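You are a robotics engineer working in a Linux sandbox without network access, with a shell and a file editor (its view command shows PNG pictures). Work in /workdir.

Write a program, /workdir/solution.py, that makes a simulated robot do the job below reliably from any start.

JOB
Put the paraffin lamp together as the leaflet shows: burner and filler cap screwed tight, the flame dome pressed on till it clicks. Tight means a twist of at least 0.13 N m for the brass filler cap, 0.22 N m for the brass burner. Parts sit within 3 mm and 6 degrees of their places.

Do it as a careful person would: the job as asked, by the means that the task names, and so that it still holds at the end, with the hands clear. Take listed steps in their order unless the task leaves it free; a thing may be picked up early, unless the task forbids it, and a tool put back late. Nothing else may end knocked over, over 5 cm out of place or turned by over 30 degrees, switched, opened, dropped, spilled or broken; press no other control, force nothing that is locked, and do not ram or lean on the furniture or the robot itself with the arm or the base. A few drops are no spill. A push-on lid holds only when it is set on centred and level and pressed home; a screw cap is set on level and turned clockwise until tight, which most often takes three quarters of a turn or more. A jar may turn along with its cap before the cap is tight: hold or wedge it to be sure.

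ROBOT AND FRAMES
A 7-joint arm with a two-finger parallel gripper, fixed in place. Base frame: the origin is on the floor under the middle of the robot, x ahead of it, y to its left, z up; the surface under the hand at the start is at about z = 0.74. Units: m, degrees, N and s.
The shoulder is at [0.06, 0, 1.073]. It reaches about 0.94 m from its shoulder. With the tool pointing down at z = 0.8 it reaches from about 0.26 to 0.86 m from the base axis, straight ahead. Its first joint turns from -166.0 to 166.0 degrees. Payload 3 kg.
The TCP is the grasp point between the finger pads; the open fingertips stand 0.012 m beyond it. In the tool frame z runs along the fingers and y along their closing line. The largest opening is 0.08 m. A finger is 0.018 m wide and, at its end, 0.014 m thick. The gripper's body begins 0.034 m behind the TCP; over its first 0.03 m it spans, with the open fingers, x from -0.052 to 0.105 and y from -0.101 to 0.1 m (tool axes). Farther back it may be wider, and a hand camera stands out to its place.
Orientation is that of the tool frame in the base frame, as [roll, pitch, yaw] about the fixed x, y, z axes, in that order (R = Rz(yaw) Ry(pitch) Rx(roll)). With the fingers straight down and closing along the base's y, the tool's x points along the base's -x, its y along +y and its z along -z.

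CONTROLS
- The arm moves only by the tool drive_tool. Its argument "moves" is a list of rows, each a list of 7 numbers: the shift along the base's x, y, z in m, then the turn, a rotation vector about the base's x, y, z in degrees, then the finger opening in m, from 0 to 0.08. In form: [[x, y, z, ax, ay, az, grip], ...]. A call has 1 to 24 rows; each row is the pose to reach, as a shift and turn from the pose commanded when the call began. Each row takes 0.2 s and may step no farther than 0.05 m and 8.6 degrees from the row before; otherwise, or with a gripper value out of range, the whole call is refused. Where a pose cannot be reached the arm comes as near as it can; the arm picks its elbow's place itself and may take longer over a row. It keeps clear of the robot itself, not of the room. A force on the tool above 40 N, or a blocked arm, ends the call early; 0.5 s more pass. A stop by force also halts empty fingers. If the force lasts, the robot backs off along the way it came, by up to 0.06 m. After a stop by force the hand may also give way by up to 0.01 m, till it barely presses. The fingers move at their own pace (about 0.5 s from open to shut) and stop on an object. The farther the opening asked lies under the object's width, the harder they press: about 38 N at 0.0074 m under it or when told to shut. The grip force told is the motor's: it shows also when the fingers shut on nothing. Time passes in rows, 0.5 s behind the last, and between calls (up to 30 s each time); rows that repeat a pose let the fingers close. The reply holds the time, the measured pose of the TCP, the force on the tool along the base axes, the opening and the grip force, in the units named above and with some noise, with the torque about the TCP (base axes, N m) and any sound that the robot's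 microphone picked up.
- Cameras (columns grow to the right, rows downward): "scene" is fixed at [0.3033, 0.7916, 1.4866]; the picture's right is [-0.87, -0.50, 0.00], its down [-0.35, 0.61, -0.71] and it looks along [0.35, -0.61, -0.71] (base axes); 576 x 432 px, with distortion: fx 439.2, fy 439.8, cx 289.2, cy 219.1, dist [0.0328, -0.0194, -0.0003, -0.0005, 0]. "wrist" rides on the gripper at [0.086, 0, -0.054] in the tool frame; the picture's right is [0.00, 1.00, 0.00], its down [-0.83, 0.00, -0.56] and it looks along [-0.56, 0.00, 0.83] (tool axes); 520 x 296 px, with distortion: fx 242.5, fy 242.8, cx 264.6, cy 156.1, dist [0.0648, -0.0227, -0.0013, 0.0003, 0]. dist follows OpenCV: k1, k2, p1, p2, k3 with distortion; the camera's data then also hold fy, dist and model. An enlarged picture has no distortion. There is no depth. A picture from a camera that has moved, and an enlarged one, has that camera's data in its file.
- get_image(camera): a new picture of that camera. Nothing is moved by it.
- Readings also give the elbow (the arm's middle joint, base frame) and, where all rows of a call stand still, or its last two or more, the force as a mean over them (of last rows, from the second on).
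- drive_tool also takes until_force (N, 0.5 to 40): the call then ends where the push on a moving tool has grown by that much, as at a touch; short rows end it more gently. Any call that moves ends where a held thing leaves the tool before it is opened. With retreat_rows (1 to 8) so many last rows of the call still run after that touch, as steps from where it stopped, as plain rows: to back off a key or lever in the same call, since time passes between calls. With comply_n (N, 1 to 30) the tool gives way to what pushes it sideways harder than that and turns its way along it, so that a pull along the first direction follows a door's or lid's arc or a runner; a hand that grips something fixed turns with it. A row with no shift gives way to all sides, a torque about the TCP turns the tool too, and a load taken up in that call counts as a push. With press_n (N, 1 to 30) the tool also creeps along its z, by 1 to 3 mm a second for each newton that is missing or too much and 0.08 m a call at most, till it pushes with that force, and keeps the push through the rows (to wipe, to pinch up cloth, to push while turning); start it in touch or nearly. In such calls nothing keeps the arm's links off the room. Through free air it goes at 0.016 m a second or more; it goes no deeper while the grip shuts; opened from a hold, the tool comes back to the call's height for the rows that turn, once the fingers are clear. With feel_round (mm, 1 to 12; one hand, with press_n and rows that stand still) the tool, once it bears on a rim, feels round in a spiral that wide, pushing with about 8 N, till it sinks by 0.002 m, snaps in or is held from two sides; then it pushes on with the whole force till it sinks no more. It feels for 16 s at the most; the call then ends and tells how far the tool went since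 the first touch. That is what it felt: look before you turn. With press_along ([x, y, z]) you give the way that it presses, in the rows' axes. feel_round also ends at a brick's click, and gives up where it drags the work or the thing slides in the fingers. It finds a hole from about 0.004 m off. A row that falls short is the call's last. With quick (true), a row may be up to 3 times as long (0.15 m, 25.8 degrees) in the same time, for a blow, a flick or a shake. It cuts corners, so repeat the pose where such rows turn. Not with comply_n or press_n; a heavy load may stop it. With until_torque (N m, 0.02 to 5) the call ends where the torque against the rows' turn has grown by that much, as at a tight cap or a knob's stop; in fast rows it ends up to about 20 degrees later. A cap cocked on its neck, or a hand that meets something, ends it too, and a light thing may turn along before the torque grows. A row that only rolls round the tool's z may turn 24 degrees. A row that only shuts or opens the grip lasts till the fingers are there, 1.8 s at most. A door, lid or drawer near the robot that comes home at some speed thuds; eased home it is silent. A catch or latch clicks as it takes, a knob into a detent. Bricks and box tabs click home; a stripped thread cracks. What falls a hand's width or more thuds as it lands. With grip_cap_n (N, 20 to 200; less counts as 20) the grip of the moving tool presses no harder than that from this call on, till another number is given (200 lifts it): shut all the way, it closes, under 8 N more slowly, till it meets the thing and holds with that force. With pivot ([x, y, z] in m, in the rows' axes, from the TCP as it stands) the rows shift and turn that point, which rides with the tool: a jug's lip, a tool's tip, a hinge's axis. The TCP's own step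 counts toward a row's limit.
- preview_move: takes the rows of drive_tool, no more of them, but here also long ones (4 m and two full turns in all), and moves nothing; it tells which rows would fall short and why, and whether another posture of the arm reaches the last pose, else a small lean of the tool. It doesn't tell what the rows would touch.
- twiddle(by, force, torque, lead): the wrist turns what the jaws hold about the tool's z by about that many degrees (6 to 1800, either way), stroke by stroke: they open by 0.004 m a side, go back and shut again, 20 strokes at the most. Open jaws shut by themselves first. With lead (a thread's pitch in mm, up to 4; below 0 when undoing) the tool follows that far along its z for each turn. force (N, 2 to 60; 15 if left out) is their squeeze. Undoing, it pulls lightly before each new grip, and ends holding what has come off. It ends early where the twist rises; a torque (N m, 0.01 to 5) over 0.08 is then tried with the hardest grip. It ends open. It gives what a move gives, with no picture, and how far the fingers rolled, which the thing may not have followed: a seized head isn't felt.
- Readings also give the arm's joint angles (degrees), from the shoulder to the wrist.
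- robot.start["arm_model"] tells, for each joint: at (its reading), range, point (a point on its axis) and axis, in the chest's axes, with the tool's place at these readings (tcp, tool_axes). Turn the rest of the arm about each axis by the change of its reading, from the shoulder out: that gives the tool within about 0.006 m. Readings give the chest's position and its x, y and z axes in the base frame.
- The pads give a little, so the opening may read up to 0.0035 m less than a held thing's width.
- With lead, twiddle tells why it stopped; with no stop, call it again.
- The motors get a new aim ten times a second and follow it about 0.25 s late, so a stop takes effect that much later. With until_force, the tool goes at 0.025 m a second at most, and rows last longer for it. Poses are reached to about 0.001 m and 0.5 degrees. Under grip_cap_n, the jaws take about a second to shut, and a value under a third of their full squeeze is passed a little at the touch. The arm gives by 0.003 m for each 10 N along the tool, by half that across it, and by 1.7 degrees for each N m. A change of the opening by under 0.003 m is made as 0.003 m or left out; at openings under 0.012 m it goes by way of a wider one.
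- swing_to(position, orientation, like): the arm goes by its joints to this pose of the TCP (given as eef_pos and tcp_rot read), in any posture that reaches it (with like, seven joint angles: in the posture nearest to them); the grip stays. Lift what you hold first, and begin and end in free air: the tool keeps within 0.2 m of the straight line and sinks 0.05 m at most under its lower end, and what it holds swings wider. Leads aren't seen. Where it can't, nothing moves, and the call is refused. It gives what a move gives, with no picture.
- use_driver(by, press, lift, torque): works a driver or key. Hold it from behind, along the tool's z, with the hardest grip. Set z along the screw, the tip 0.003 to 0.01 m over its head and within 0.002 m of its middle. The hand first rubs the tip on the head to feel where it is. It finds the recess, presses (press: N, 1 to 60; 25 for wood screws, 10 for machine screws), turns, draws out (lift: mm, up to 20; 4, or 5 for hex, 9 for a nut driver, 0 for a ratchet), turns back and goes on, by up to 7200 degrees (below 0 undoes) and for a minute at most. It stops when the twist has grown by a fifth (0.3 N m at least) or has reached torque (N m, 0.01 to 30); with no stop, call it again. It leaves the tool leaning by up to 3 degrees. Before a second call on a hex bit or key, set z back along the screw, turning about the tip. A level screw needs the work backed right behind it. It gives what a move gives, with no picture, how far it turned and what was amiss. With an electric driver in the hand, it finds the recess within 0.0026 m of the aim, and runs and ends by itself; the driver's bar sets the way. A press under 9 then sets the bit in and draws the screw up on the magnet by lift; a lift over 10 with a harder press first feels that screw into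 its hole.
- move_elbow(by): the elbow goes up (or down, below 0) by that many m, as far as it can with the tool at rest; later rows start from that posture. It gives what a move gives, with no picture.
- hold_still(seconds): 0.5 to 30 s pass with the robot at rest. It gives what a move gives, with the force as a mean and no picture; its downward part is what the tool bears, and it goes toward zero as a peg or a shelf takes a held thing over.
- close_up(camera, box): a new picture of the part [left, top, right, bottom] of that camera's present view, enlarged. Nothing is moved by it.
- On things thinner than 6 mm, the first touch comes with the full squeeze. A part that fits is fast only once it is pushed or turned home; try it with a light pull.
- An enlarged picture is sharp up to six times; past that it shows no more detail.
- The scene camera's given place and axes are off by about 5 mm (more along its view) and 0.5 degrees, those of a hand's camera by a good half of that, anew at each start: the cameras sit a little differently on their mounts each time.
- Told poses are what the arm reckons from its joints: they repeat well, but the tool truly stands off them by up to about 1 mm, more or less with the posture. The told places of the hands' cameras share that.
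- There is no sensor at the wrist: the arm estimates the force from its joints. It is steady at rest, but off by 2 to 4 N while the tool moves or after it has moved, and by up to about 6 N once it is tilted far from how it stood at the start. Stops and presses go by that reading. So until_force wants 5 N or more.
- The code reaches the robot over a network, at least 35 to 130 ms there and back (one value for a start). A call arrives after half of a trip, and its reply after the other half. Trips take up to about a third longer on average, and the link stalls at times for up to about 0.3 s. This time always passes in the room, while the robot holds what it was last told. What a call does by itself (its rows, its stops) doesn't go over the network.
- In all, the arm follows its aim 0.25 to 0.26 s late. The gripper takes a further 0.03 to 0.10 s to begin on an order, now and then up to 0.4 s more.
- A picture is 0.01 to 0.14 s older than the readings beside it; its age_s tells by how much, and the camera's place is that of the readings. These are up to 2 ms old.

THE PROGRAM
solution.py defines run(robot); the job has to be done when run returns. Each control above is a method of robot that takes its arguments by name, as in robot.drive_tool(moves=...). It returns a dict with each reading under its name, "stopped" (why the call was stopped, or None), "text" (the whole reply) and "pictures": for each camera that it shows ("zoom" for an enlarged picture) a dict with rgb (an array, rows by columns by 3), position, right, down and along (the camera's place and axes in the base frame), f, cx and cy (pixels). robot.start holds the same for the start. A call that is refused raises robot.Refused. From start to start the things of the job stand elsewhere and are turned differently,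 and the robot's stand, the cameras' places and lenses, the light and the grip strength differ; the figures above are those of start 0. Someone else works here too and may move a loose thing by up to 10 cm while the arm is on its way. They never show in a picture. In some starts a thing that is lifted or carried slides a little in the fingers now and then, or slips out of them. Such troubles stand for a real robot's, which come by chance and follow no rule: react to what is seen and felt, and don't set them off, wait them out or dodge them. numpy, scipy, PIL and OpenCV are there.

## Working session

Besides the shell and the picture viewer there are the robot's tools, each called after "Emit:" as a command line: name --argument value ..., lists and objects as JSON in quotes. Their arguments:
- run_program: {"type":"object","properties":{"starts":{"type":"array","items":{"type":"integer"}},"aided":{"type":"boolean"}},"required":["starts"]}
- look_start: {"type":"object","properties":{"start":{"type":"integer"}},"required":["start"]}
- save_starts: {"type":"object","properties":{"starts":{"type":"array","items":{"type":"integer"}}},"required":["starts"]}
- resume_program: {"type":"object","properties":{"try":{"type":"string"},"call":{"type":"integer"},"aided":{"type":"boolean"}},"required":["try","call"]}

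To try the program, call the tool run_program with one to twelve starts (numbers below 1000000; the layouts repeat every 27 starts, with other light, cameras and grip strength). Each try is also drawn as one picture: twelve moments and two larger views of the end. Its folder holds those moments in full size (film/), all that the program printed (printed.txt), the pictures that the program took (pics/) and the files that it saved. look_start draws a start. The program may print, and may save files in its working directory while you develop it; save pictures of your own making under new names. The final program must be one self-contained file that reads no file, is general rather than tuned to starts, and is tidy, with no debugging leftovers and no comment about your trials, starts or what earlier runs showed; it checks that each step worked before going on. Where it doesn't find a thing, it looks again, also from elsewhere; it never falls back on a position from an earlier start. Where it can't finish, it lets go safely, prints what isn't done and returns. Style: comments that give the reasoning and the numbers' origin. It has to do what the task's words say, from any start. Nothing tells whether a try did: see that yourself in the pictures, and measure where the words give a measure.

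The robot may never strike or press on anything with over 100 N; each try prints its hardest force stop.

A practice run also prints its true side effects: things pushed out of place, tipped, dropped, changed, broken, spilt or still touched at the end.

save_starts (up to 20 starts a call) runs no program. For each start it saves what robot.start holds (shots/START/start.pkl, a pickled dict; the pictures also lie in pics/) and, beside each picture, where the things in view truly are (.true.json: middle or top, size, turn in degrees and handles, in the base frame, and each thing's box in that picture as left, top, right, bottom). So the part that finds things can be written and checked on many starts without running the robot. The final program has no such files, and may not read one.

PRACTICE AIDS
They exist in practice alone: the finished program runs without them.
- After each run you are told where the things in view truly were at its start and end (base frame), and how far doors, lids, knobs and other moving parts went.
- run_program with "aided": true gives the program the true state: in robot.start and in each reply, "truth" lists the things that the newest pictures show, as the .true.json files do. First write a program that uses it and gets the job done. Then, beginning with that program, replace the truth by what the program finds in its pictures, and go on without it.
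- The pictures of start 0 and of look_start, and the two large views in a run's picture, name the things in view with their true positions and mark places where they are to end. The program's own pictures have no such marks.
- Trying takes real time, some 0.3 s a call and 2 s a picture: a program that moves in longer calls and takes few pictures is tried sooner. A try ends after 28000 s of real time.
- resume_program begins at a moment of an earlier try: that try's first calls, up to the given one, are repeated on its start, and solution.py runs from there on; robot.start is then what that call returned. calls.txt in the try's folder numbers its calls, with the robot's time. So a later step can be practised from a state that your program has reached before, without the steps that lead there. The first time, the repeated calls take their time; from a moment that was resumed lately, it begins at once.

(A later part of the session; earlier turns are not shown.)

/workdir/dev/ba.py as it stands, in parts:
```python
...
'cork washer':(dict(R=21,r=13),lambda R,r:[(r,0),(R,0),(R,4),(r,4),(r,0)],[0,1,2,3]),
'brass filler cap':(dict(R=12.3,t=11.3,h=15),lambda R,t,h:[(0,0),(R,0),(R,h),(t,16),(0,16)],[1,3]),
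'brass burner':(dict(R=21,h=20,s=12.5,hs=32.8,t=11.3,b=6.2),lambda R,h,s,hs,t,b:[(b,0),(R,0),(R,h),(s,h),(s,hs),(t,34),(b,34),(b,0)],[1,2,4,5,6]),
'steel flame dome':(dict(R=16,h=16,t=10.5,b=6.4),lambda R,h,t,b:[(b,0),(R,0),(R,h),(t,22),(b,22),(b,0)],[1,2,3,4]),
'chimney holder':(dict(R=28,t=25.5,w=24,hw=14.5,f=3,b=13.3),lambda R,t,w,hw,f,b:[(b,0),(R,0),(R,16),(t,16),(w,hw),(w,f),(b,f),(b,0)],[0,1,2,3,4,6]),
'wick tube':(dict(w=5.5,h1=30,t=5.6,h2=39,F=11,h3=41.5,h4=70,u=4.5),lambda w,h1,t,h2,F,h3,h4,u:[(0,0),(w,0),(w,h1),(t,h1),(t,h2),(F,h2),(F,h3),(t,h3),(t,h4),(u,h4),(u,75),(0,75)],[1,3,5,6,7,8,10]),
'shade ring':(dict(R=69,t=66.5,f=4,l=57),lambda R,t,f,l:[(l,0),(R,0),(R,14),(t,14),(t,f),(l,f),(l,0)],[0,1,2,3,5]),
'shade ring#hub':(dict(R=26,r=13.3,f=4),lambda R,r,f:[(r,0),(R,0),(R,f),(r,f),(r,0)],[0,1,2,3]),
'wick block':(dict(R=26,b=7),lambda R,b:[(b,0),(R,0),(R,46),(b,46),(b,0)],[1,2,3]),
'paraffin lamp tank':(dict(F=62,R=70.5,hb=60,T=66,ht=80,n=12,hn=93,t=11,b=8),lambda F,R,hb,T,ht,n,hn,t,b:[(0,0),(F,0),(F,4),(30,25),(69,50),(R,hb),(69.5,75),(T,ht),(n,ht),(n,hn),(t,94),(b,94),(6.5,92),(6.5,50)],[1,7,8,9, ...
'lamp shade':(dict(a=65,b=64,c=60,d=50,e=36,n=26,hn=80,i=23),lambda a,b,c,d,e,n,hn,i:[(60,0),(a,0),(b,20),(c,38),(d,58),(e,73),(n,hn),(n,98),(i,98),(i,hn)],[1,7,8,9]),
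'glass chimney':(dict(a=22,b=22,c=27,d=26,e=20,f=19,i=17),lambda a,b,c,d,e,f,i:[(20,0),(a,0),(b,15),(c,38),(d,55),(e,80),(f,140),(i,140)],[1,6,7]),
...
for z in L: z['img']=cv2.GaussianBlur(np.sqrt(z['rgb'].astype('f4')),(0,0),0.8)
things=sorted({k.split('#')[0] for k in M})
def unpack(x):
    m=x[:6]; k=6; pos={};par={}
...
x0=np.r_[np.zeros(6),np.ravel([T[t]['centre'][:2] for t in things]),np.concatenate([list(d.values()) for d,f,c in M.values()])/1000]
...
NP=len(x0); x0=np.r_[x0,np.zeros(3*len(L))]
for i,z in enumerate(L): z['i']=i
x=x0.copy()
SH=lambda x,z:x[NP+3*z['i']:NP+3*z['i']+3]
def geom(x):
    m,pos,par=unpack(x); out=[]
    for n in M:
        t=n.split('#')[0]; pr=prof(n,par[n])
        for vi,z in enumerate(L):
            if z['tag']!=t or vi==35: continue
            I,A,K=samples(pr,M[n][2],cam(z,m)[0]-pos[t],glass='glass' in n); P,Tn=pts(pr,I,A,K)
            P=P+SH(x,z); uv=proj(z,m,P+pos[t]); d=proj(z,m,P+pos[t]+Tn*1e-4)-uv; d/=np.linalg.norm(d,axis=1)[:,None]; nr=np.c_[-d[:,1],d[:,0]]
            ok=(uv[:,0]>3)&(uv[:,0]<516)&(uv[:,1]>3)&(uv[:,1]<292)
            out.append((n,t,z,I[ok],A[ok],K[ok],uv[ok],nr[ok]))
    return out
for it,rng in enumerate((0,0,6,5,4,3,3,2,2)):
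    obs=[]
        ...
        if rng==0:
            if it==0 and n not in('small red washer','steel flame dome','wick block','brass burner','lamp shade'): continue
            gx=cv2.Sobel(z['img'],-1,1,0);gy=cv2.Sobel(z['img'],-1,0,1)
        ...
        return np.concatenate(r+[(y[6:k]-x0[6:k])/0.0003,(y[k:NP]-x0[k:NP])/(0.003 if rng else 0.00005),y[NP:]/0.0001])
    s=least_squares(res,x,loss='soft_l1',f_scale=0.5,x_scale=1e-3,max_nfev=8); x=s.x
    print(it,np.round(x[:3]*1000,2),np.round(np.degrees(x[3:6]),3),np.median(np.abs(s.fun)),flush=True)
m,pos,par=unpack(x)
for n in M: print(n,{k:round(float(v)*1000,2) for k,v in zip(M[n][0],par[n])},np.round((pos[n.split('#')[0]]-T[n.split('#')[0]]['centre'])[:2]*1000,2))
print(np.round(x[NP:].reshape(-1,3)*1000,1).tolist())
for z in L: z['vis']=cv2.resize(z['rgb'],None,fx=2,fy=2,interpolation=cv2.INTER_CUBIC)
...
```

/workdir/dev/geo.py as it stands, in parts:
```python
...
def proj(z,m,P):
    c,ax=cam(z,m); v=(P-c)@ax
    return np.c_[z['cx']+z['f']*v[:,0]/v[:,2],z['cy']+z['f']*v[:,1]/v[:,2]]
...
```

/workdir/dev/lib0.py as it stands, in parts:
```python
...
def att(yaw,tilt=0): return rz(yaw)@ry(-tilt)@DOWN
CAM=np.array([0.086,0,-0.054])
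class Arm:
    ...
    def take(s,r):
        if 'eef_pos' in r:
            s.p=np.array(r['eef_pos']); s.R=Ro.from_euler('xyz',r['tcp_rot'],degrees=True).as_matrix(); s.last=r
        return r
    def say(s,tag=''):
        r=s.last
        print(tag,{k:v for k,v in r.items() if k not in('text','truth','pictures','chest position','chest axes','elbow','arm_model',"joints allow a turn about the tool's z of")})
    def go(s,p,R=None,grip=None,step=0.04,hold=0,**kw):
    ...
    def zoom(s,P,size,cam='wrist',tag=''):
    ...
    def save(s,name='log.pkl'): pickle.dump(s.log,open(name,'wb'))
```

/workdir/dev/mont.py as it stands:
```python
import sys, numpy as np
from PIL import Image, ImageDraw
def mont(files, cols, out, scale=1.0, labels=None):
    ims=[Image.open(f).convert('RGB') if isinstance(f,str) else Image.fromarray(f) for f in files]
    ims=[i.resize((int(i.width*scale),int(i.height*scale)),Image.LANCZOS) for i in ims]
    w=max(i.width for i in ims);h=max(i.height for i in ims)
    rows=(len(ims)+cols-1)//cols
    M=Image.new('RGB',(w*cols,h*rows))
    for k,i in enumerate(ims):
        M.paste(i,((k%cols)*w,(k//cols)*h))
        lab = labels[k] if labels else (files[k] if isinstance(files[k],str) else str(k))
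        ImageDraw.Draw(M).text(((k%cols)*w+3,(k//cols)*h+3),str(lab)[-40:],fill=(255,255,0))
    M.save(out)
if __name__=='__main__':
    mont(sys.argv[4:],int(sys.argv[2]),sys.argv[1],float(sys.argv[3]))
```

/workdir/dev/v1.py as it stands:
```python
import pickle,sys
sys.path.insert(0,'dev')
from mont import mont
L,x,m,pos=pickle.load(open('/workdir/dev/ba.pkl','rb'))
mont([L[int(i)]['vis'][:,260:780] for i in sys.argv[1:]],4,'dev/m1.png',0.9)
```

View /workdir/dev/m1.png

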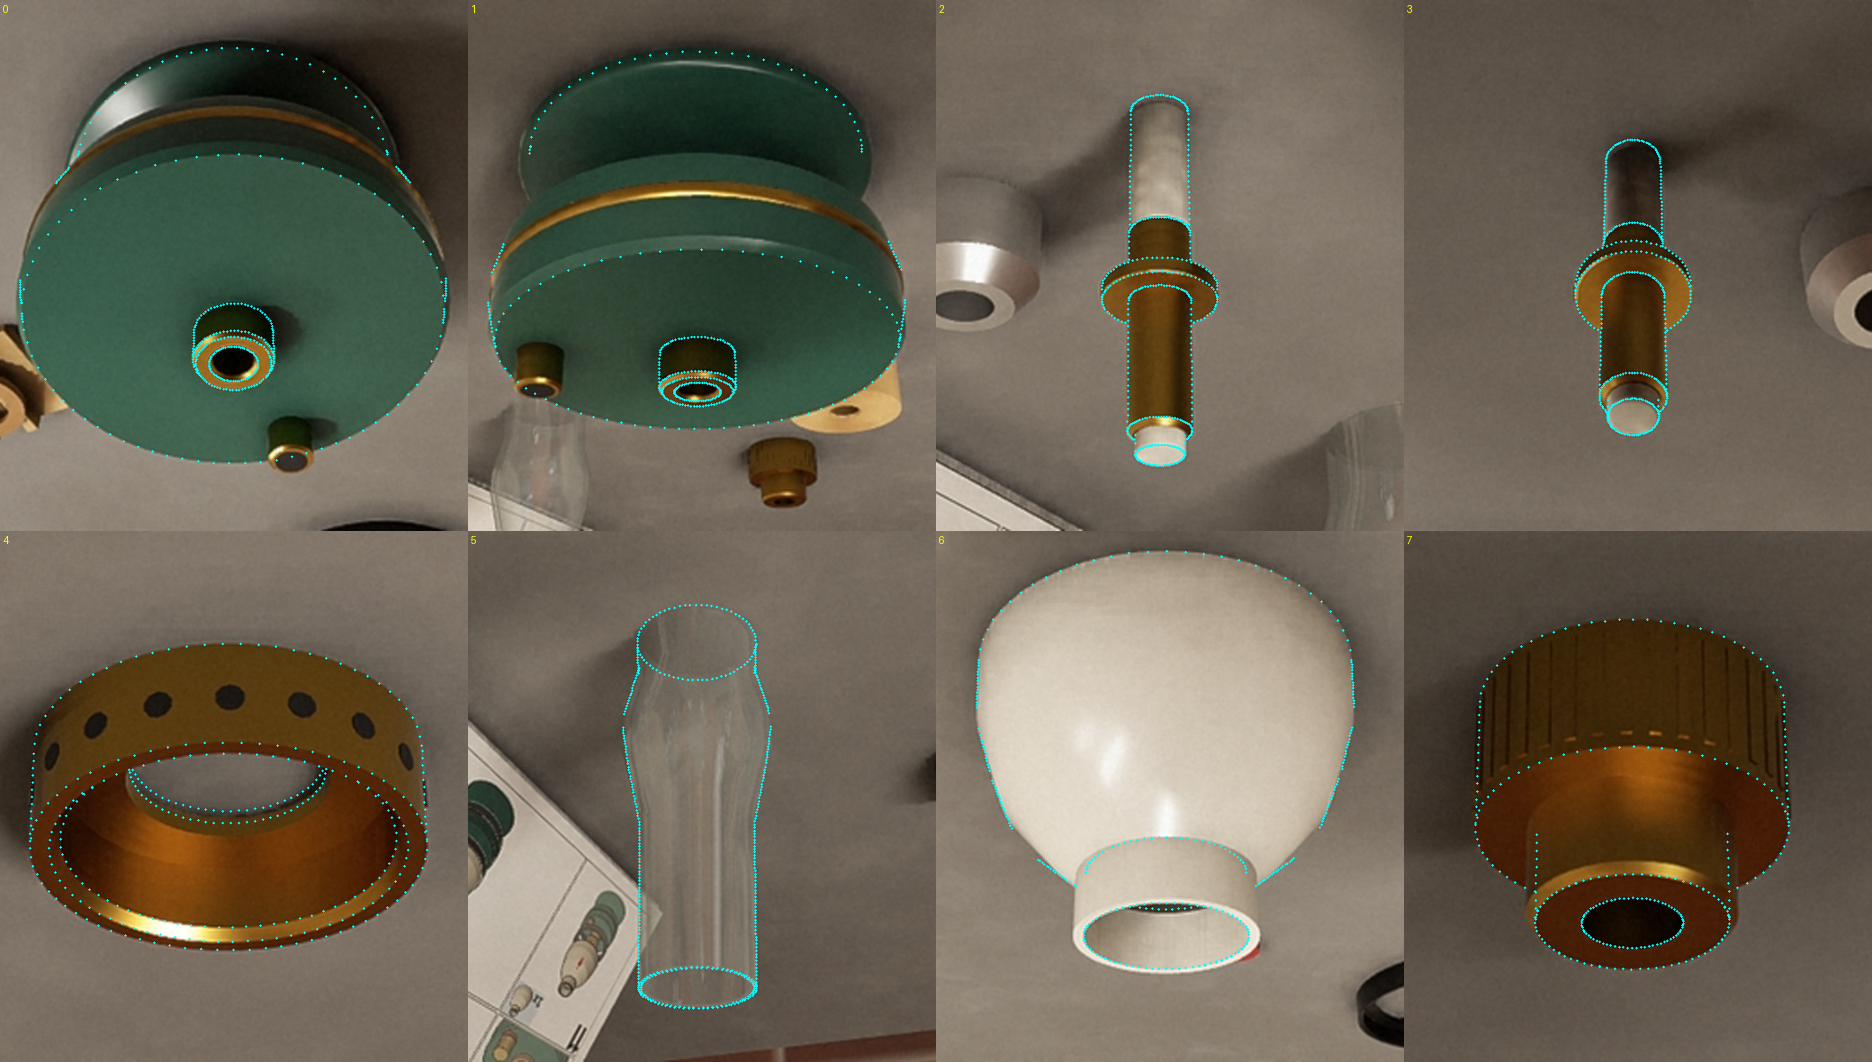

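```bash
cd /workdir; python3 - <<'EOF'
s=open('dev/ba.py').read()
s=s.replace("dict(R=21,h=20,s=12.5,hs=32.8,t=11.3,b=6.2)","dict(R=21,h=20,s=14,hs=32.7,t=12.8,b=6.7)")
s=s.replace("dict(a=65,b=64,c=60,d=50,e=36,n=26,hn=80,i=23)","dict(a=65,b=64,c=59,d=50,e=36,n=28.3,hn=80,i=25.3)")
s=s.replace("dict(R=69,t=66.5,f=4,l=57)","dict(R=69,t=66,f=4,l=58)").replace("dict(R=26,r=13.3,f=4)","dict(R=27,r=14.6,f=4)")
s=s.replace("dict(R=28,t=25.5,w=24,hw=14.5,f=3,b=13.3)","dict(R=28,t=25.3,w=23.7,hw=14.5,f=3.5,b=14.5)")
s=s.replace("dict(R=12.3,t=11.3,h=15)","dict(R=12.4,t=11.5,h=15)")
s=s.replace("dict(F=62,R=70.5,hb=60,T=66,ht=80,n=12,hn=93,t=11,b=8),lambda F,R,hb,T,ht,n,hn,t,b:[(0,0),(F,0),(F,4),(30,25),(69,50),(R,hb),(69.5,75),(T,ht),(n,ht),(n,hn),(t,94),(b,94),(6.5,92),(6.5,50)],[1,7,8,9,10,11])",
"dict(F=66,R=70.5,hb=57,hc=60,h0=48,T=68,ht=80,n=13,hn=92.7,t=11.8,b=7.7,bi=6.5),lambda F,R,hb,hc,h0,T,ht,n,hn,t,b,bi:[(0,0),(F,0),(F,4),(30,25),(68,h0),(R,hb),(R,hc),(70,76),(T,ht),(n,ht),(n,hn),(t,94),(b,94),(bi,92.7),(bi,50)],[1,4,5,6,8,9,10,11,12,13]),\n'paraffin lamp tank#f':(dict(n=8,hn=13,t=7,h=14,b=5.5),lambda n,hn,t,h,b:[(0,0),(n,0),(n,hn),(t,h),(b,h),(0,h)],[1,2,3,4])")
s=s.replace("things=sorted({k.split('#')[0] for k in M})","things=sorted({k.split('#')[0] for k in M})\nT['f']=dict(centre=[0.576+0.052*np.cos(np.radians(-31)),0.15+0.052*np.sin(np.radians(-31)),0],foot_top_z=[0.82]); things.append('f')")
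s=s.replace("t=n.split('#')[0]; pr","t0=n.split('#')[0]; t='f' if n.endswith('#f') else t0; pr").replace("if z['tag']!=t or","if z['tag']!=t0 or")
s=s.replace("x=x0.copy()","x=x0.copy(); x[:6]=[0.0024,0,0,*np.radians([-.3,-.39,-.24])]")
s=s.replace("(0,0,6,5,4,3,3,2,2)","(0,0,4,3,3,2,2,2)").replace("max_nfev=8","max_nfev=14")
s=s.replace("if it==0 and n not in(","if it==0 and n not in('paraffin lamp tank#f',")
s=s.replace("print(np.round(x[NP:].reshape(-1,3)*1000,1).tolist())","print(np.linalg.norm((pos['f']-pos['paraffin lamp tank'])[:2]))")
open('dev/ba.py','w').write(s)
EOF
time python3 dev/ba.py runs/005_start0/log.pkl && python3 dev/v1.py 0 2 12 14 15 25 21 28
cat > dev/e2.py <<'EOF'
def run(robot):
    a=Arm(robot)
    q=robot.start['pictures']['scene']
    P=np.array([0.45,0.45,1.22])
    v=P-q['position']; v/=np.linalg.norm(v); h=np.cross([0,0,1],v); h/=np.linalg.norm(h); dn=np.cross(h,v); dn*=np.sign(-dn[2])
    for k,y in enumerate((v,h,-v)):
        R=np.c_[np.cross(y,dn),y,dn]
        if k==1 and R[:,0]@v>0: R=np.c_[np.cross(-y,dn),-y,dn]
        r=robot.swing_to(position=list(P),orientation=list(Ro.from_matrix(R).as_euler('xyz',degrees=True))); a.take(r)
        a.go(P,R,0.05,hold=3); a.say()
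        a.zoom(P-dn*0.1,0.33,'scene'); a.zoom(P-dn*0.025,0.11,'scene')
    for g in (0.08,0.04,0.0):
        a.go(P,None,g,hold=3); a.say(); a.zoom(a.p,0.06)
    a.save()
EOF
cat dev/lib0.py dev/e2.py > solution.py
```

```text
0 [2.29 0.06 0.2 ] [-0.275 -0.348 -0.239] 0.03691658383814403
1 [ 2.28 -0.2   0.3 ] [-0.314 -0.379 -0.246] 0.037815978878343294
2 [ 1.92 -0.63  0.15] [-0.346 -0.311 -0.342] 0.2511581329785821
3 [ 2.07 -0.37 -0.05] [-0.327 -0.316 -0.302] 0.2161384266889263
4 [ 2.07 -0.29 -0.07] [-0.319 -0.315 -0.289] 0.2124980120430143
5 [ 2.09 -0.28 -0.07] [-0.321 -0.319 -0.286] 0.1889094692614186
6 [ 2.12 -0.28 -0.09] [-0.322 -0.323 -0.284] 0.18542386844325237
7 [ 2.18 -0.27 -0.1 ] [-0.326 -0.331 -0.276] 0.18318060316823626
small red washer {'R': 13.51, 'r': 8.53} [ 0.24 -0.15]
cork washer {'R': 21.05, 'r': 13.64} [ 0.25 -0.24]
brass filler cap {'R': 12.53, 't': 11.87, 'h': 15.31} [ 1.21 -0.43]
brass burner {'R': 21.05, 'h': 19.94, 's': 14.04, 'hs': 32.72, 't': 12.81, 'b': 6.7} [0.54 0.36]
steel flame dome {'R': 16.09, 'h': 15.88, 't': 11.04, 'b': 6.7} [ 1.37 -0.45]
chimney holder {'R': 27.94, 't': 25.29, 'w': 23.73, 'hw': 14.43, 'f': 3.94, 'b': 14.74} [-0.04 -0.15]
wick tube {'w': 5.73, 'h1': 28.3, 't': 5.85, 'h2': 40.21, 'F': 10.82, 'h3': 43.19, 'h4': 70.23, 'u': 4.39} [ 0.84 -0.26]
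shade ring {'R': 68.88, 't': 65.3, 'f': 3.73, 'l': 57.97} [0.79 0.25]
shade ring#hub {'R': 27.0, 'r': 14.61, 'f': 3.55} [0.79 0.25]
wick block {'R': 26.09, 'b': 7.55} [ 1.03 -0.01]
paraffin lamp tank {'F': 65.19, 'R': 71.57, 'hb': 58.99, 'hc': 61.17, 'h0': 45.63, 'T': 68.09, 'ht': 79.88, 'n': 12.85, 'hn': 92.39, 't': 11.88, 'b': 7.73, 'bi': 6.5} [1.16 0.1 ]
paraffin lamp tank#f {'n': 7.75, 'hn': 12.63, 't': 5.66, 'h': 14.05, 'b': 5.66} [1.16 0.1 ]
lamp shade {'a': 64.86, 'b': 63.89, 'c': 58.5, 'd': 50.66, 'e': 33.23, 'n': 28.52, 'hn': 77.62, 'i': 25.26} [ 1.02 -0.19]
glass chimney {'a': 22.85, 'b': 22.02, 'c': 27.2, 'd': 25.17, 'e': 19.92, 'f': 18.95, 'i': 16.48} [ 0.3  -0.66]
0.05308782318529479
real	1m13.910s
user	1m29.792s
sys	0m0.623s
```

Emit:
run_program --starts '[0]' --aided true

```text
start 0: the program ran to its end; ended at 24 s after 18 calls; force stops 0; side effects: none; picture: runs/006_start0/film.png
truly, at the start (base frame, m): paraffin lamp tank middle [0.576, 0.15, 0.787], turned -31.0 degrees; small red washer middle [0.79, -0.194, 0.742], turned 175.0 degrees; wick tube middle [0.744, 0.155, 0.777], turned 153.0 degrees; cork washer middle [0.546, -0.006, 0.756], turned -119.0 degrees; shade ring middle [0.819, -0.036, 0.747], turned -170.0 degrees; chimney holder middle [0.506, 0.504, 0.748], turned 43.0 degrees; glass chimney middle [0.768, 0.318, 0.81], turned 162.0 degrees; lamp shade middle [0.572, -0.291, 0.789], turned -150.0 degrees; brass filler cap middle [0.666, -0.118, 0.748], turned -85.0 degrees; brass burner middle [0.676, 0.44, 0.757], turned -138.0 degrees; steel flame dome middle [0.8, 0.166, 0.751], turned 50.0 degrees; wick block middle [0.58, 0.3, 0.763], turned -90.0 degrees; washer board middle [0.533, -0.028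, 0.747], turned -119.0 degrees
truly, at the end (base frame, m): paraffin lamp tank middle [0.576, 0.15, 0.787], turned -31.0 degrees; small red washer middle [0.79, -0.194, 0.742], turned 175.0 degrees; wick tube middle [0.744, 0.155, 0.777], turned 153.0 degrees; cork washer middle [0.546, -0.006, 0.756], turned -119.0 degrees; shade ring middle [0.819, -0.036, 0.747], turned -170.0 degrees; chimney holder middle [0.506, 0.504, 0.748], turned 43.0 degrees; glass chimney middle [0.768, 0.318, 0.81], turned 162.0 degrees; lamp shade middle [0.572, -0.291, 0.789], turned -150.0 degrees; brass filler cap middle [0.666, -0.118, 0.748], turned -85.0 degrees; brass burner middle [0.676, 0.44, 0.757], turned -138.0 degrees; steel flame dome middle [0.8, 0.166, 0.751], turned 50.0 degrees
 {'stopped': None, 'time': 6.8, 'eef_pos': [0.4504, 0.45, 1.2202], 'tcp_rot': [-144.1, 0.0, 23.2], 'force': [1.2, 1.1, -0.2], 'mean force': [1.19, 1.15, -0.14], 'moment': [-0.23, 0.13, -0.26], 'opening': 0.05, 'gripper_force': 0.1, 'joint angles': [39.9, -1.4, -0.3, 104.6, 36.8, 69.7, -174.6]}
 {'stopped': None, 'time': 15.0, 'eef_pos': [0.45, 0.4497, 1.2202], 'tcp_rot': [-179.9, -35.9, 113.2], 'force': [0.4, 0.9, 1.6], 'mean force': [0.36, 0.88, 1.68], 'moment': [-0.17, -0.17, -0.27], 'opening': 0.05, 'gripper_force': 0.1, 'joint angles': [-58.9, -31.8, 78.2, 101.6, 66.7, 91.8, 81.2]}
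 {'stopped': None, 'time': 19.3, 'eef_pos': [0.4501, 0.4497, 1.22], 'tcp_rot': [144.2, 0.0, -156.8], 'force': [1.1, 0.6, 0.8], 'mean force': [1.12, 0.52, 0.85], 'moment': [-0.01, 0.12, -0.21], 'opening': 0.05, 'gripper_force': 0.1, 'joint angles': [10.4, -1.7, 28.7, 104.7, 37.6, 70.1, 5.0]}
 {'stopped': None, 'time': 20.9, 'eef_pos': [0.4494, 0.4507, 1.22], 'tcp_rot': [144.5, 0.0, -156.9], 'force': [1.4, 0.5, 0.8], 'mean force': [1.42, 0.45, 0.81], 'moment': [-0.14, 0.16, -0.14], 'opening': 0.08, 'gripper_force': 0.0, 'joint angles': [10.6, -1.6, 28.8, 104.6, 37.2, 70.0, 5.3]}
 {'stopped': None, 'time': 22.5, 'eef_pos': [0.45, 0.4499, 1.2201], 'tcp_rot': [144.5, 0.0, -156.9], 'force': [0.7, 0.4, 0.3], 'mean force': [0.7, 0.37, 0.3], 'moment': [-0.05, 0.11, -0.17], 'opening': 0.0401, 'gripper_force': 0.0, 'joint angles': [10.5, -1.6, 28.8, 104.6, 37.2, 70.1, 5.2]}
 {'stopped': None, 'time': 24.1, 'eef_pos': [0.4508, 0.4503, 1.2201], 'tcp_rot': [144.5, 0.0, -156.9], 'force': [1.2, 0.1, 0.6], 'mean force': [1.22, 0.03, 0.72], 'moment': [-0.11, 0.13, -0.15], 'opening': 0.0, 'gripper_force': 29.9, 'joint angles': [10.5, -1.4, 28.8, 104.4, 37.1, 70.1, 5.3]}
```

```bash
cd /workdir; python3 - <<'EOF'
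import pickle,sys,cv2,numpy as np
sys.path.insert(0,'dev')
from mont import mont
from geo import proj
L=pickle.load(open('runs/006_start0/log.pkl','rb'))
ims=[]
for i,z in enumerate(L):
    im=z['rgb'].copy()
    if i<6:
        # ticks: grid of 1cm in the tool plane facing the camera
        e=np.array([1,0,0]) if i//2!=1 else np.array([0,1,0])
        st=0.02 if i%2==0 else 0.01
        for a in np.arange(-12,13):
            for b in np.arange(-14,3):
                u=proj(z,np.zeros(6),(z['p']+z['R']@(e*a*st+np.array([0,0,b*st])))[None])[0]
                cv2.circle(im,tuple(np.rint(u).astype(int)),2 if a==b==0 else 1,(255,0,0) if a==0 or b==0 else (0,255,255),-1)
    ims.append(im)
mont([ims[i] for i in (0,2,4,1,3,5,6,7,8)],3,'dev/m2.png',1.1)
EOF
```

```text
(no output)
```

View /workdir/dev/m2.png

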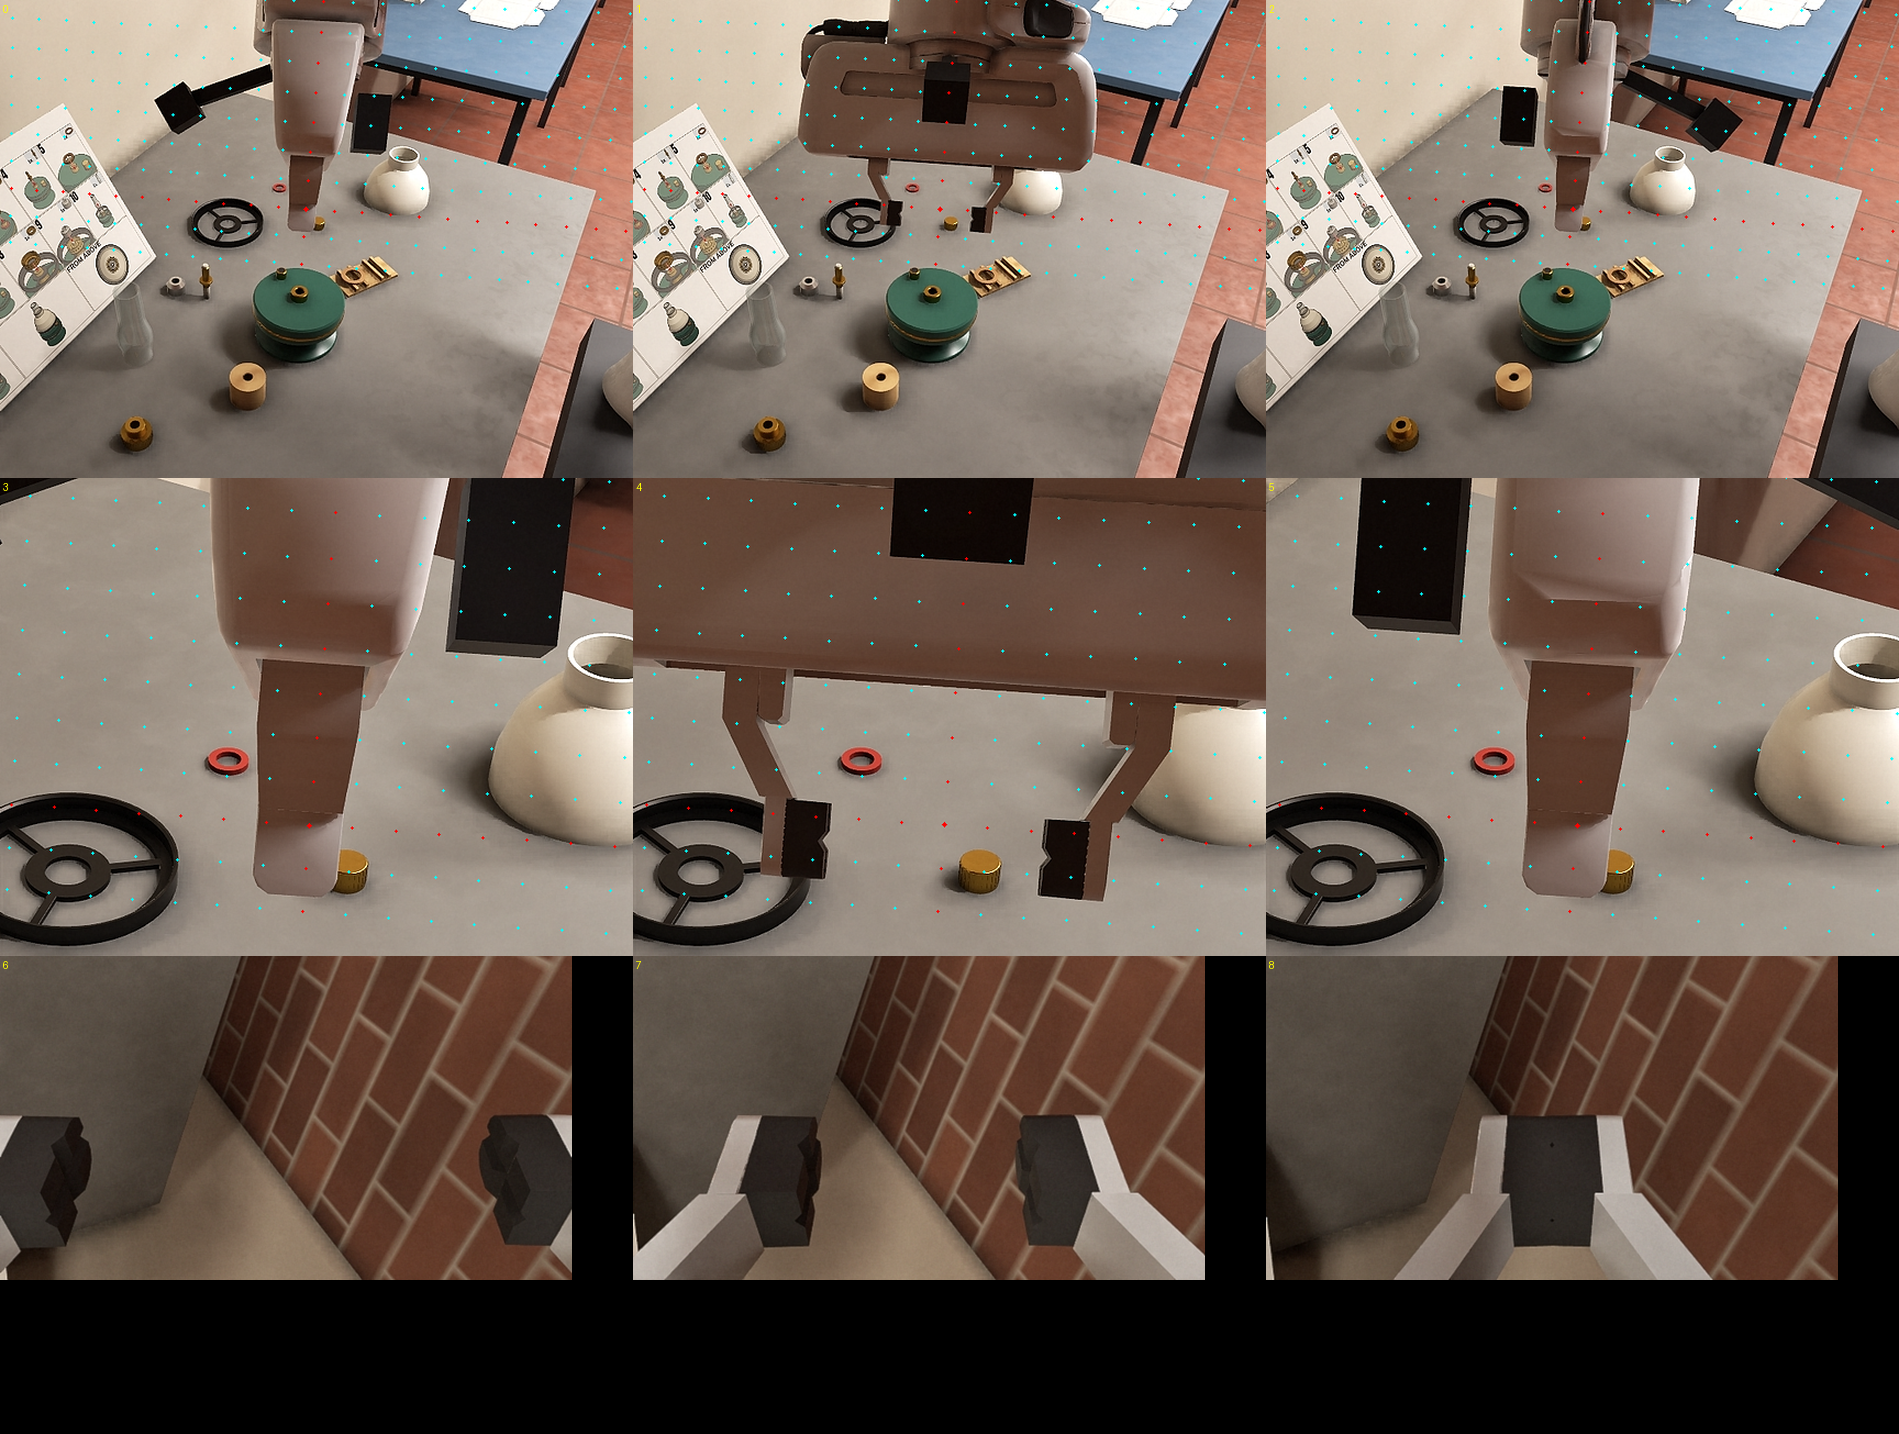

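```bash
cd /workdir; python3 - <<'EOF'
import pickle,numpy as np
L=pickle.load(open('runs/005_start0/log.pkl','rb'))
for z in L[::2]: print(np.round(z['p'],3),np.round(z['R'][:,2],2),z['q'])
EOF
cat > dev/e3.py <<'EOF'
def run(robot):
    a=Arm(robot)
    c=np.array(a.truth['small red washer']['centre'])
    az=np.degrees(np.arctan2(c[1],c[0]-0.06))
    for dyaw,tilt,dist in ((0,-10,0.2),(-80,5,0.2),(80,5,0.2),(170,0,0.2)):
        R=att(az+dyaw,tilt)
        p=c-R@np.array([-0.5625,0,0.8268])*dist-R@CAM
        a.go([a.p[0],a.p[1],max(a.p[2],0.97)])
        a.go([p[0],p[1],max(p[2],0.97)],att(az+dyaw/3,0))
        a.go([p[0],p[1],max(p[2],0.97)],R)
        a.go(p,R,hold=2)
        a.zoom(c,0.07)
    for cam,box in (('wrist',[0,0,520,296]),('scene',[0,0,576,432])):
        r=robot.close_up(camera=cam,box=box); print(r['text'],{k:(v if k!='rgb' else v.shape) for k,v in r['pictures']['zoom'].items()})
    a.save()
EOF
cat dev/lib0.py dev/e3.py > solution.py
```

```text
[0.553 0.143 0.979] [-0.24 -0.07 -0.97] [23.2, 8.5, -7.2, 119.6, 1.0, 66.8, -0.7]
[ 0.471 -0.042  0.966] [ 0.2   0.37 -0.91] [46.8, -31.4, -63.6, 156.8, -6.6, 32.3, -70.2]
[ 0.783 -0.114  0.931] [ 0.   -0.09 -1.  ] [142.1, -49.4, -137.0, 78.0, -39.8, 66.6, 95.7]
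[0.726 0.152 0.951] [-0.25 -0.06 -0.97] [157.5, -56.3, -122.1, 71.7, -41.6, 89.8, 20.1]
[ 0.636 -0.016  0.945] [ 0.23  0.36 -0.91] [96.0, -60.1, -97.9, 125.2, -55.1, 44.9, -30.3]
[0.52  0.072 0.931] [ 0.03 -0.08 -1.  ] [83.4, -4.8, -74.2, 143.8, -15.5, 37.3, 91.9]
[ 0.795 -0.034  0.939] [-0.26  0.01 -0.97] [156.1, -69.0, -123.5, 43.0, -48.1, 99.5, 13.8]
[ 0.658 -0.184  0.93 ] [ 0.31  0.29 -0.91] [88.9, -65.5, -101.3, 114.9, -57.8, 48.0, -31.2]
[0.512 0.42  0.969] [-0.11 -0.12 -0.99] [163.7, -68.7, -92.2, 96.2, -64.1, 93.7, 35.0]
[0.699 0.307 0.995] [-0.15 -0.02 -0.99] [163.7, -75.6, -89.7, 67.1, -70.8, 101.7, 14.1]
[0.691 0.114 0.987] [ 0.15  0.39 -0.91] [117.0, -83.4, -85.3, 108.7, -72.2, 69.8, -24.5]
[ 0.588 -0.194  0.974] [-0.01 -0.09 -1.  ] [86.7, -48.7, -94.2, 118.4, -58.4, 70.9, 117.7]
[ 0.653 -0.115  0.929] [-0.25  0.04 -0.97] [113.2, -60.1, -104.2, 96.6, -52.9, 87.2, 31.7]
[ 0.509 -0.223  0.93 ] [ 0.35  0.24 -0.91] [58.5, -73.7, -92.1, 137.8, -70.6, 53.3, -23.1]
[0.608 0.487 0.93 ] [ 0.07 -0.05 -1.  ] [55.1, 42.0, -16.8, 79.7, 7.4, 58.8, 73.3]
[0.787 0.164 0.931] [-0.25 -0.05 -0.97] [15.8, 66.9, -10.0, 31.0, 8.9, 97.6, -1.8]
[0.698 0.004 0.93 ] [ 0.23  0.35 -0.91] [-10.1, 21.4, 8.0, 115.4, 33.4, 35.4, -86.5]
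[0.516 0.354 0.93 ] [ 0.07 -0.06 -1.  ] [36.0, 15.2, 3.0, 121.2, -8.8, 43.1, 85.2]
[ 0.513 -0.026  0.93 ] [-0.26  0.01 -0.97] [9.9, 3.9, -13.2, 134.2, 1.0, 56.8, -0.8]
[ 0.375 -0.168  0.93 ] [ 0.31  0.28 -0.91] [23.1, -43.2, -72.9, 165.3, -31.3, 32.5, -59.1]
```

Emit:
run_program --starts '[7,12]' --aided true

```text
start 7: the program ran to its end; ended at 28 s after 22 calls; force stops 0; side effects: none; picture: runs/007_start7/film.png
truly, at the start (base frame, m): paraffin lamp tank middle [0.721, 0.122, 0.787], turned -99.0 degrees; small red washer middle [0.755, -0.083, 0.746], turned -150.0 degrees; wick tube middle [0.694, 0.234, 0.777], turned -169.0 degrees; cork washer middle [0.492, 0.055, 0.756], turned -95.0 degrees; shade ring middle [0.78, -0.082, 0.747], turned -72.0 degrees; chimney holder middle [0.488, 0.385, 0.748], turned -161.0 degrees; glass chimney middle [0.714, 0.456, 0.81], turned -48.0 degrees; lamp shade middle [0.779, -0.269, 0.789], turned 93.0 degrees; brass filler cap middle [0.537, -0.141, 0.748], turned -79.0 degrees; brass burner middle [0.811, 0.314, 0.757], turned -34.0 degrees; steel flame dome middle [0.593, 0.623, 0.751], turned -116.0 degrees; washer board middle [0.49, 0.03, 0.747], turned -95.0 degrees
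truly, at the end (base frame, m): paraffin lamp tank middle [0.721, 0.122, 0.787], turned -99.0 degrees; small red washer middle [0.755, -0.083, 0.746], turned -150.0 degrees; wick tube middle [0.694, 0.234, 0.777], turned -169.0 degrees; cork washer middle [0.492, 0.055, 0.756], turned -95.0 degrees; shade ring middle [0.78, -0.082, 0.747], turned -72.0 degrees; chimney holder middle [0.488, 0.385, 0.748], turned -161.0 degrees; glass chimney middle [0.714, 0.456, 0.81], turned -48.0 degrees; lamp shade middle [0.779, -0.269, 0.789], turned 93.0 degrees; brass filler cap middle [0.537, -0.141, 0.748], turned -79.0 degrees; brass burner middle [0.811, 0.314, 0.757], turned -34.0 degrees; steel flame dome middle [0.593, 0.623, 0.751], turned -116.0 degrees; washer board middle [0.49, 0.03, 0.747], turned -95.0 degrees; wick block middle [0.63, 0.3, 0.763], turned -90.0 degrees
1.02 times; it has an f, cx and cy of its own {'position': array([ 0.8622, -0.1162,  0.9115]), 'right': array([-0.2981, -0.9545,  0.0036]), 'down': array([-0.7899,  0.2488,  0.5604]), 'along': array([-0.5358,  0.1642, -0.8282]), 'f': 247.2, 'cx': 264.5, 'cy': 155.1, 'age_s': 0.025, 'rgb': (295, 520, 3)}
1.01 times; it has an f, cx and cy of its own {'position': array([0.4432, 0.2183, 1.9124]), 'right': array([-0.0981, -0.9952,  0.    ]), 'down': array([-0.9762,  0.0962, -0.1945]), 'along': array([ 0.1935, -0.0191, -0.9809]), 'f': 478.9, 'cx': 288.9, 'cy': 219.8, 'age_s': 0.043, 'rgb': (435, 576, 3)}

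start 12: the program ran to its end; ended at 32 s after 22 calls; force stops 0; side effects: none; picture: runs/007_start12/film.png
truly, at the start (base frame, m): paraffin lamp tank middle [0.549, 0.25, 0.787], turned -54.0 degrees; small red washer middle [0.718, 0.066, 0.753], turned -14.0 degrees; wick tube middle [0.805, 0.154, 0.777], turned -120.0 degrees; cork washer middle [0.519, 0.079, 0.756], turned -68.0 degrees; shade ring middle [0.768, 0.016, 0.747], turned -78.0 degrees; chimney holder middle [0.469, 0.488, 0.748], turned 48.0 degrees; glass chimney middle [0.64, 0.515, 0.81], turned -45.0 degrees; lamp shade middle [0.57, -0.133, 0.789], turned 173.0 degrees; brass filler cap middle [0.815, -0.254, 0.748], turned -16.0 degrees; brass burner middle [0.722, 0.438, 0.757], turned -121.0 degrees; steel flame dome middle [0.765, 0.308, 0.751], turned -72.0 degrees; wick block middle [0.58, 0.4, 0.763], turned -90.0 degrees
truly, at the end (base frame, m): paraffin lamp tank middle [0.549, 0.25, 0.787], turned -54.0 degrees; small red washer middle [0.718, 0.066, 0.753], turned -14.0 degrees; wick tube middle [0.805, 0.154, 0.777], turned -120.0 degrees; cork washer middle [0.519, 0.079, 0.756], turned -68.0 degrees; shade ring middle [0.768, 0.016, 0.747], turned -78.0 degrees; chimney holder middle [0.469, 0.488, 0.748], turned 48.0 degrees; glass chimney middle [0.64, 0.515, 0.81], turned -45.0 degrees; lamp shade middle [0.57, -0.133, 0.789], turned 173.0 degrees; brass filler cap middle [0.815, -0.254, 0.748], turned -16.0 degrees; brass burner middle [0.722, 0.438, 0.757], turned -121.0 degrees; steel flame dome middle [0.765, 0.308, 0.751], turned -72.0 degrees; washer board middle [0.528, 0.056, 0.747], turned -68.0 degrees; wick block middle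 [0.58, 0.4, 0.763], turned -90.0 degrees; paraffin lamp leaflet middle [0.995, 0.365, 0.873], turned -92.0 degrees
1.02 times; it has an f, cx and cy of its own {'position': array([0.8305, 0.0566, 0.918 ]), 'right': array([-0.0756, -0.9971, -0.0056]), 'down': array([-0.8265,  0.0595,  0.5599]), 'along': array([-0.5579,  0.047 , -0.8286]), 'f': 247.2, 'cx': 264.5, 'cy': 155.1, 'age_s': 0.019, 'rgb': (295, 520, 3)}
1.01 times; it has an f, cx and cy of its own {'position': array([0.1023, 0.3075, 2.1352]), 'right': array([-0.2804, -0.9599,  0.    ]), 'down': array([-0.8736,  0.2552, -0.4143]), 'along': array([ 0.3977, -0.1162, -0.9101]), 'f': 579.8, 'cx': 288.9, 'cy': 219.3, 'age_s': 0.089, 'rgb': (435, 576, 3)}
```

```bash
cd /workdir; python3 - <<'EOF'
import pickle,sys
sys.path.insert(0,'dev')
from mont import mont
L=pickle.load(open('runs/007_start7/log.pkl','rb'))+pickle.load(open('runs/007_start12/log.pkl','rb'))
for z in L: print(z['q'])
mont([z['rgb'][:,60:460] for z in L],4,'dev/m2.png',1)
EOF
```

```text
[1.8, 45.9, -11.5, 80.4, 9.5, 64.6, -5.0]
[18.1, 43.5, -25.1, 92.3, 16.3, 47.9, 74.9]
[-11.2, 40.2, 0.6, 92.7, 6.3, 46.7, -88.0]
[-16.6, 46.3, 12.2, 82.2, -11.4, 52.6, -163.8]
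[22.4, 39.5, -20.0, 92.7, 14.3, 60.6, -8.4]
[38.9, 38.8, -32.4, 102.6, 21.1, 45.0, 71.2]
[9.3, 33.7, -8.1, 103.3, 13.6, 43.4, -93.2]
[1.8, 38.3, 4.0, 94.4, -3.0, 47.2, -168.7]
```

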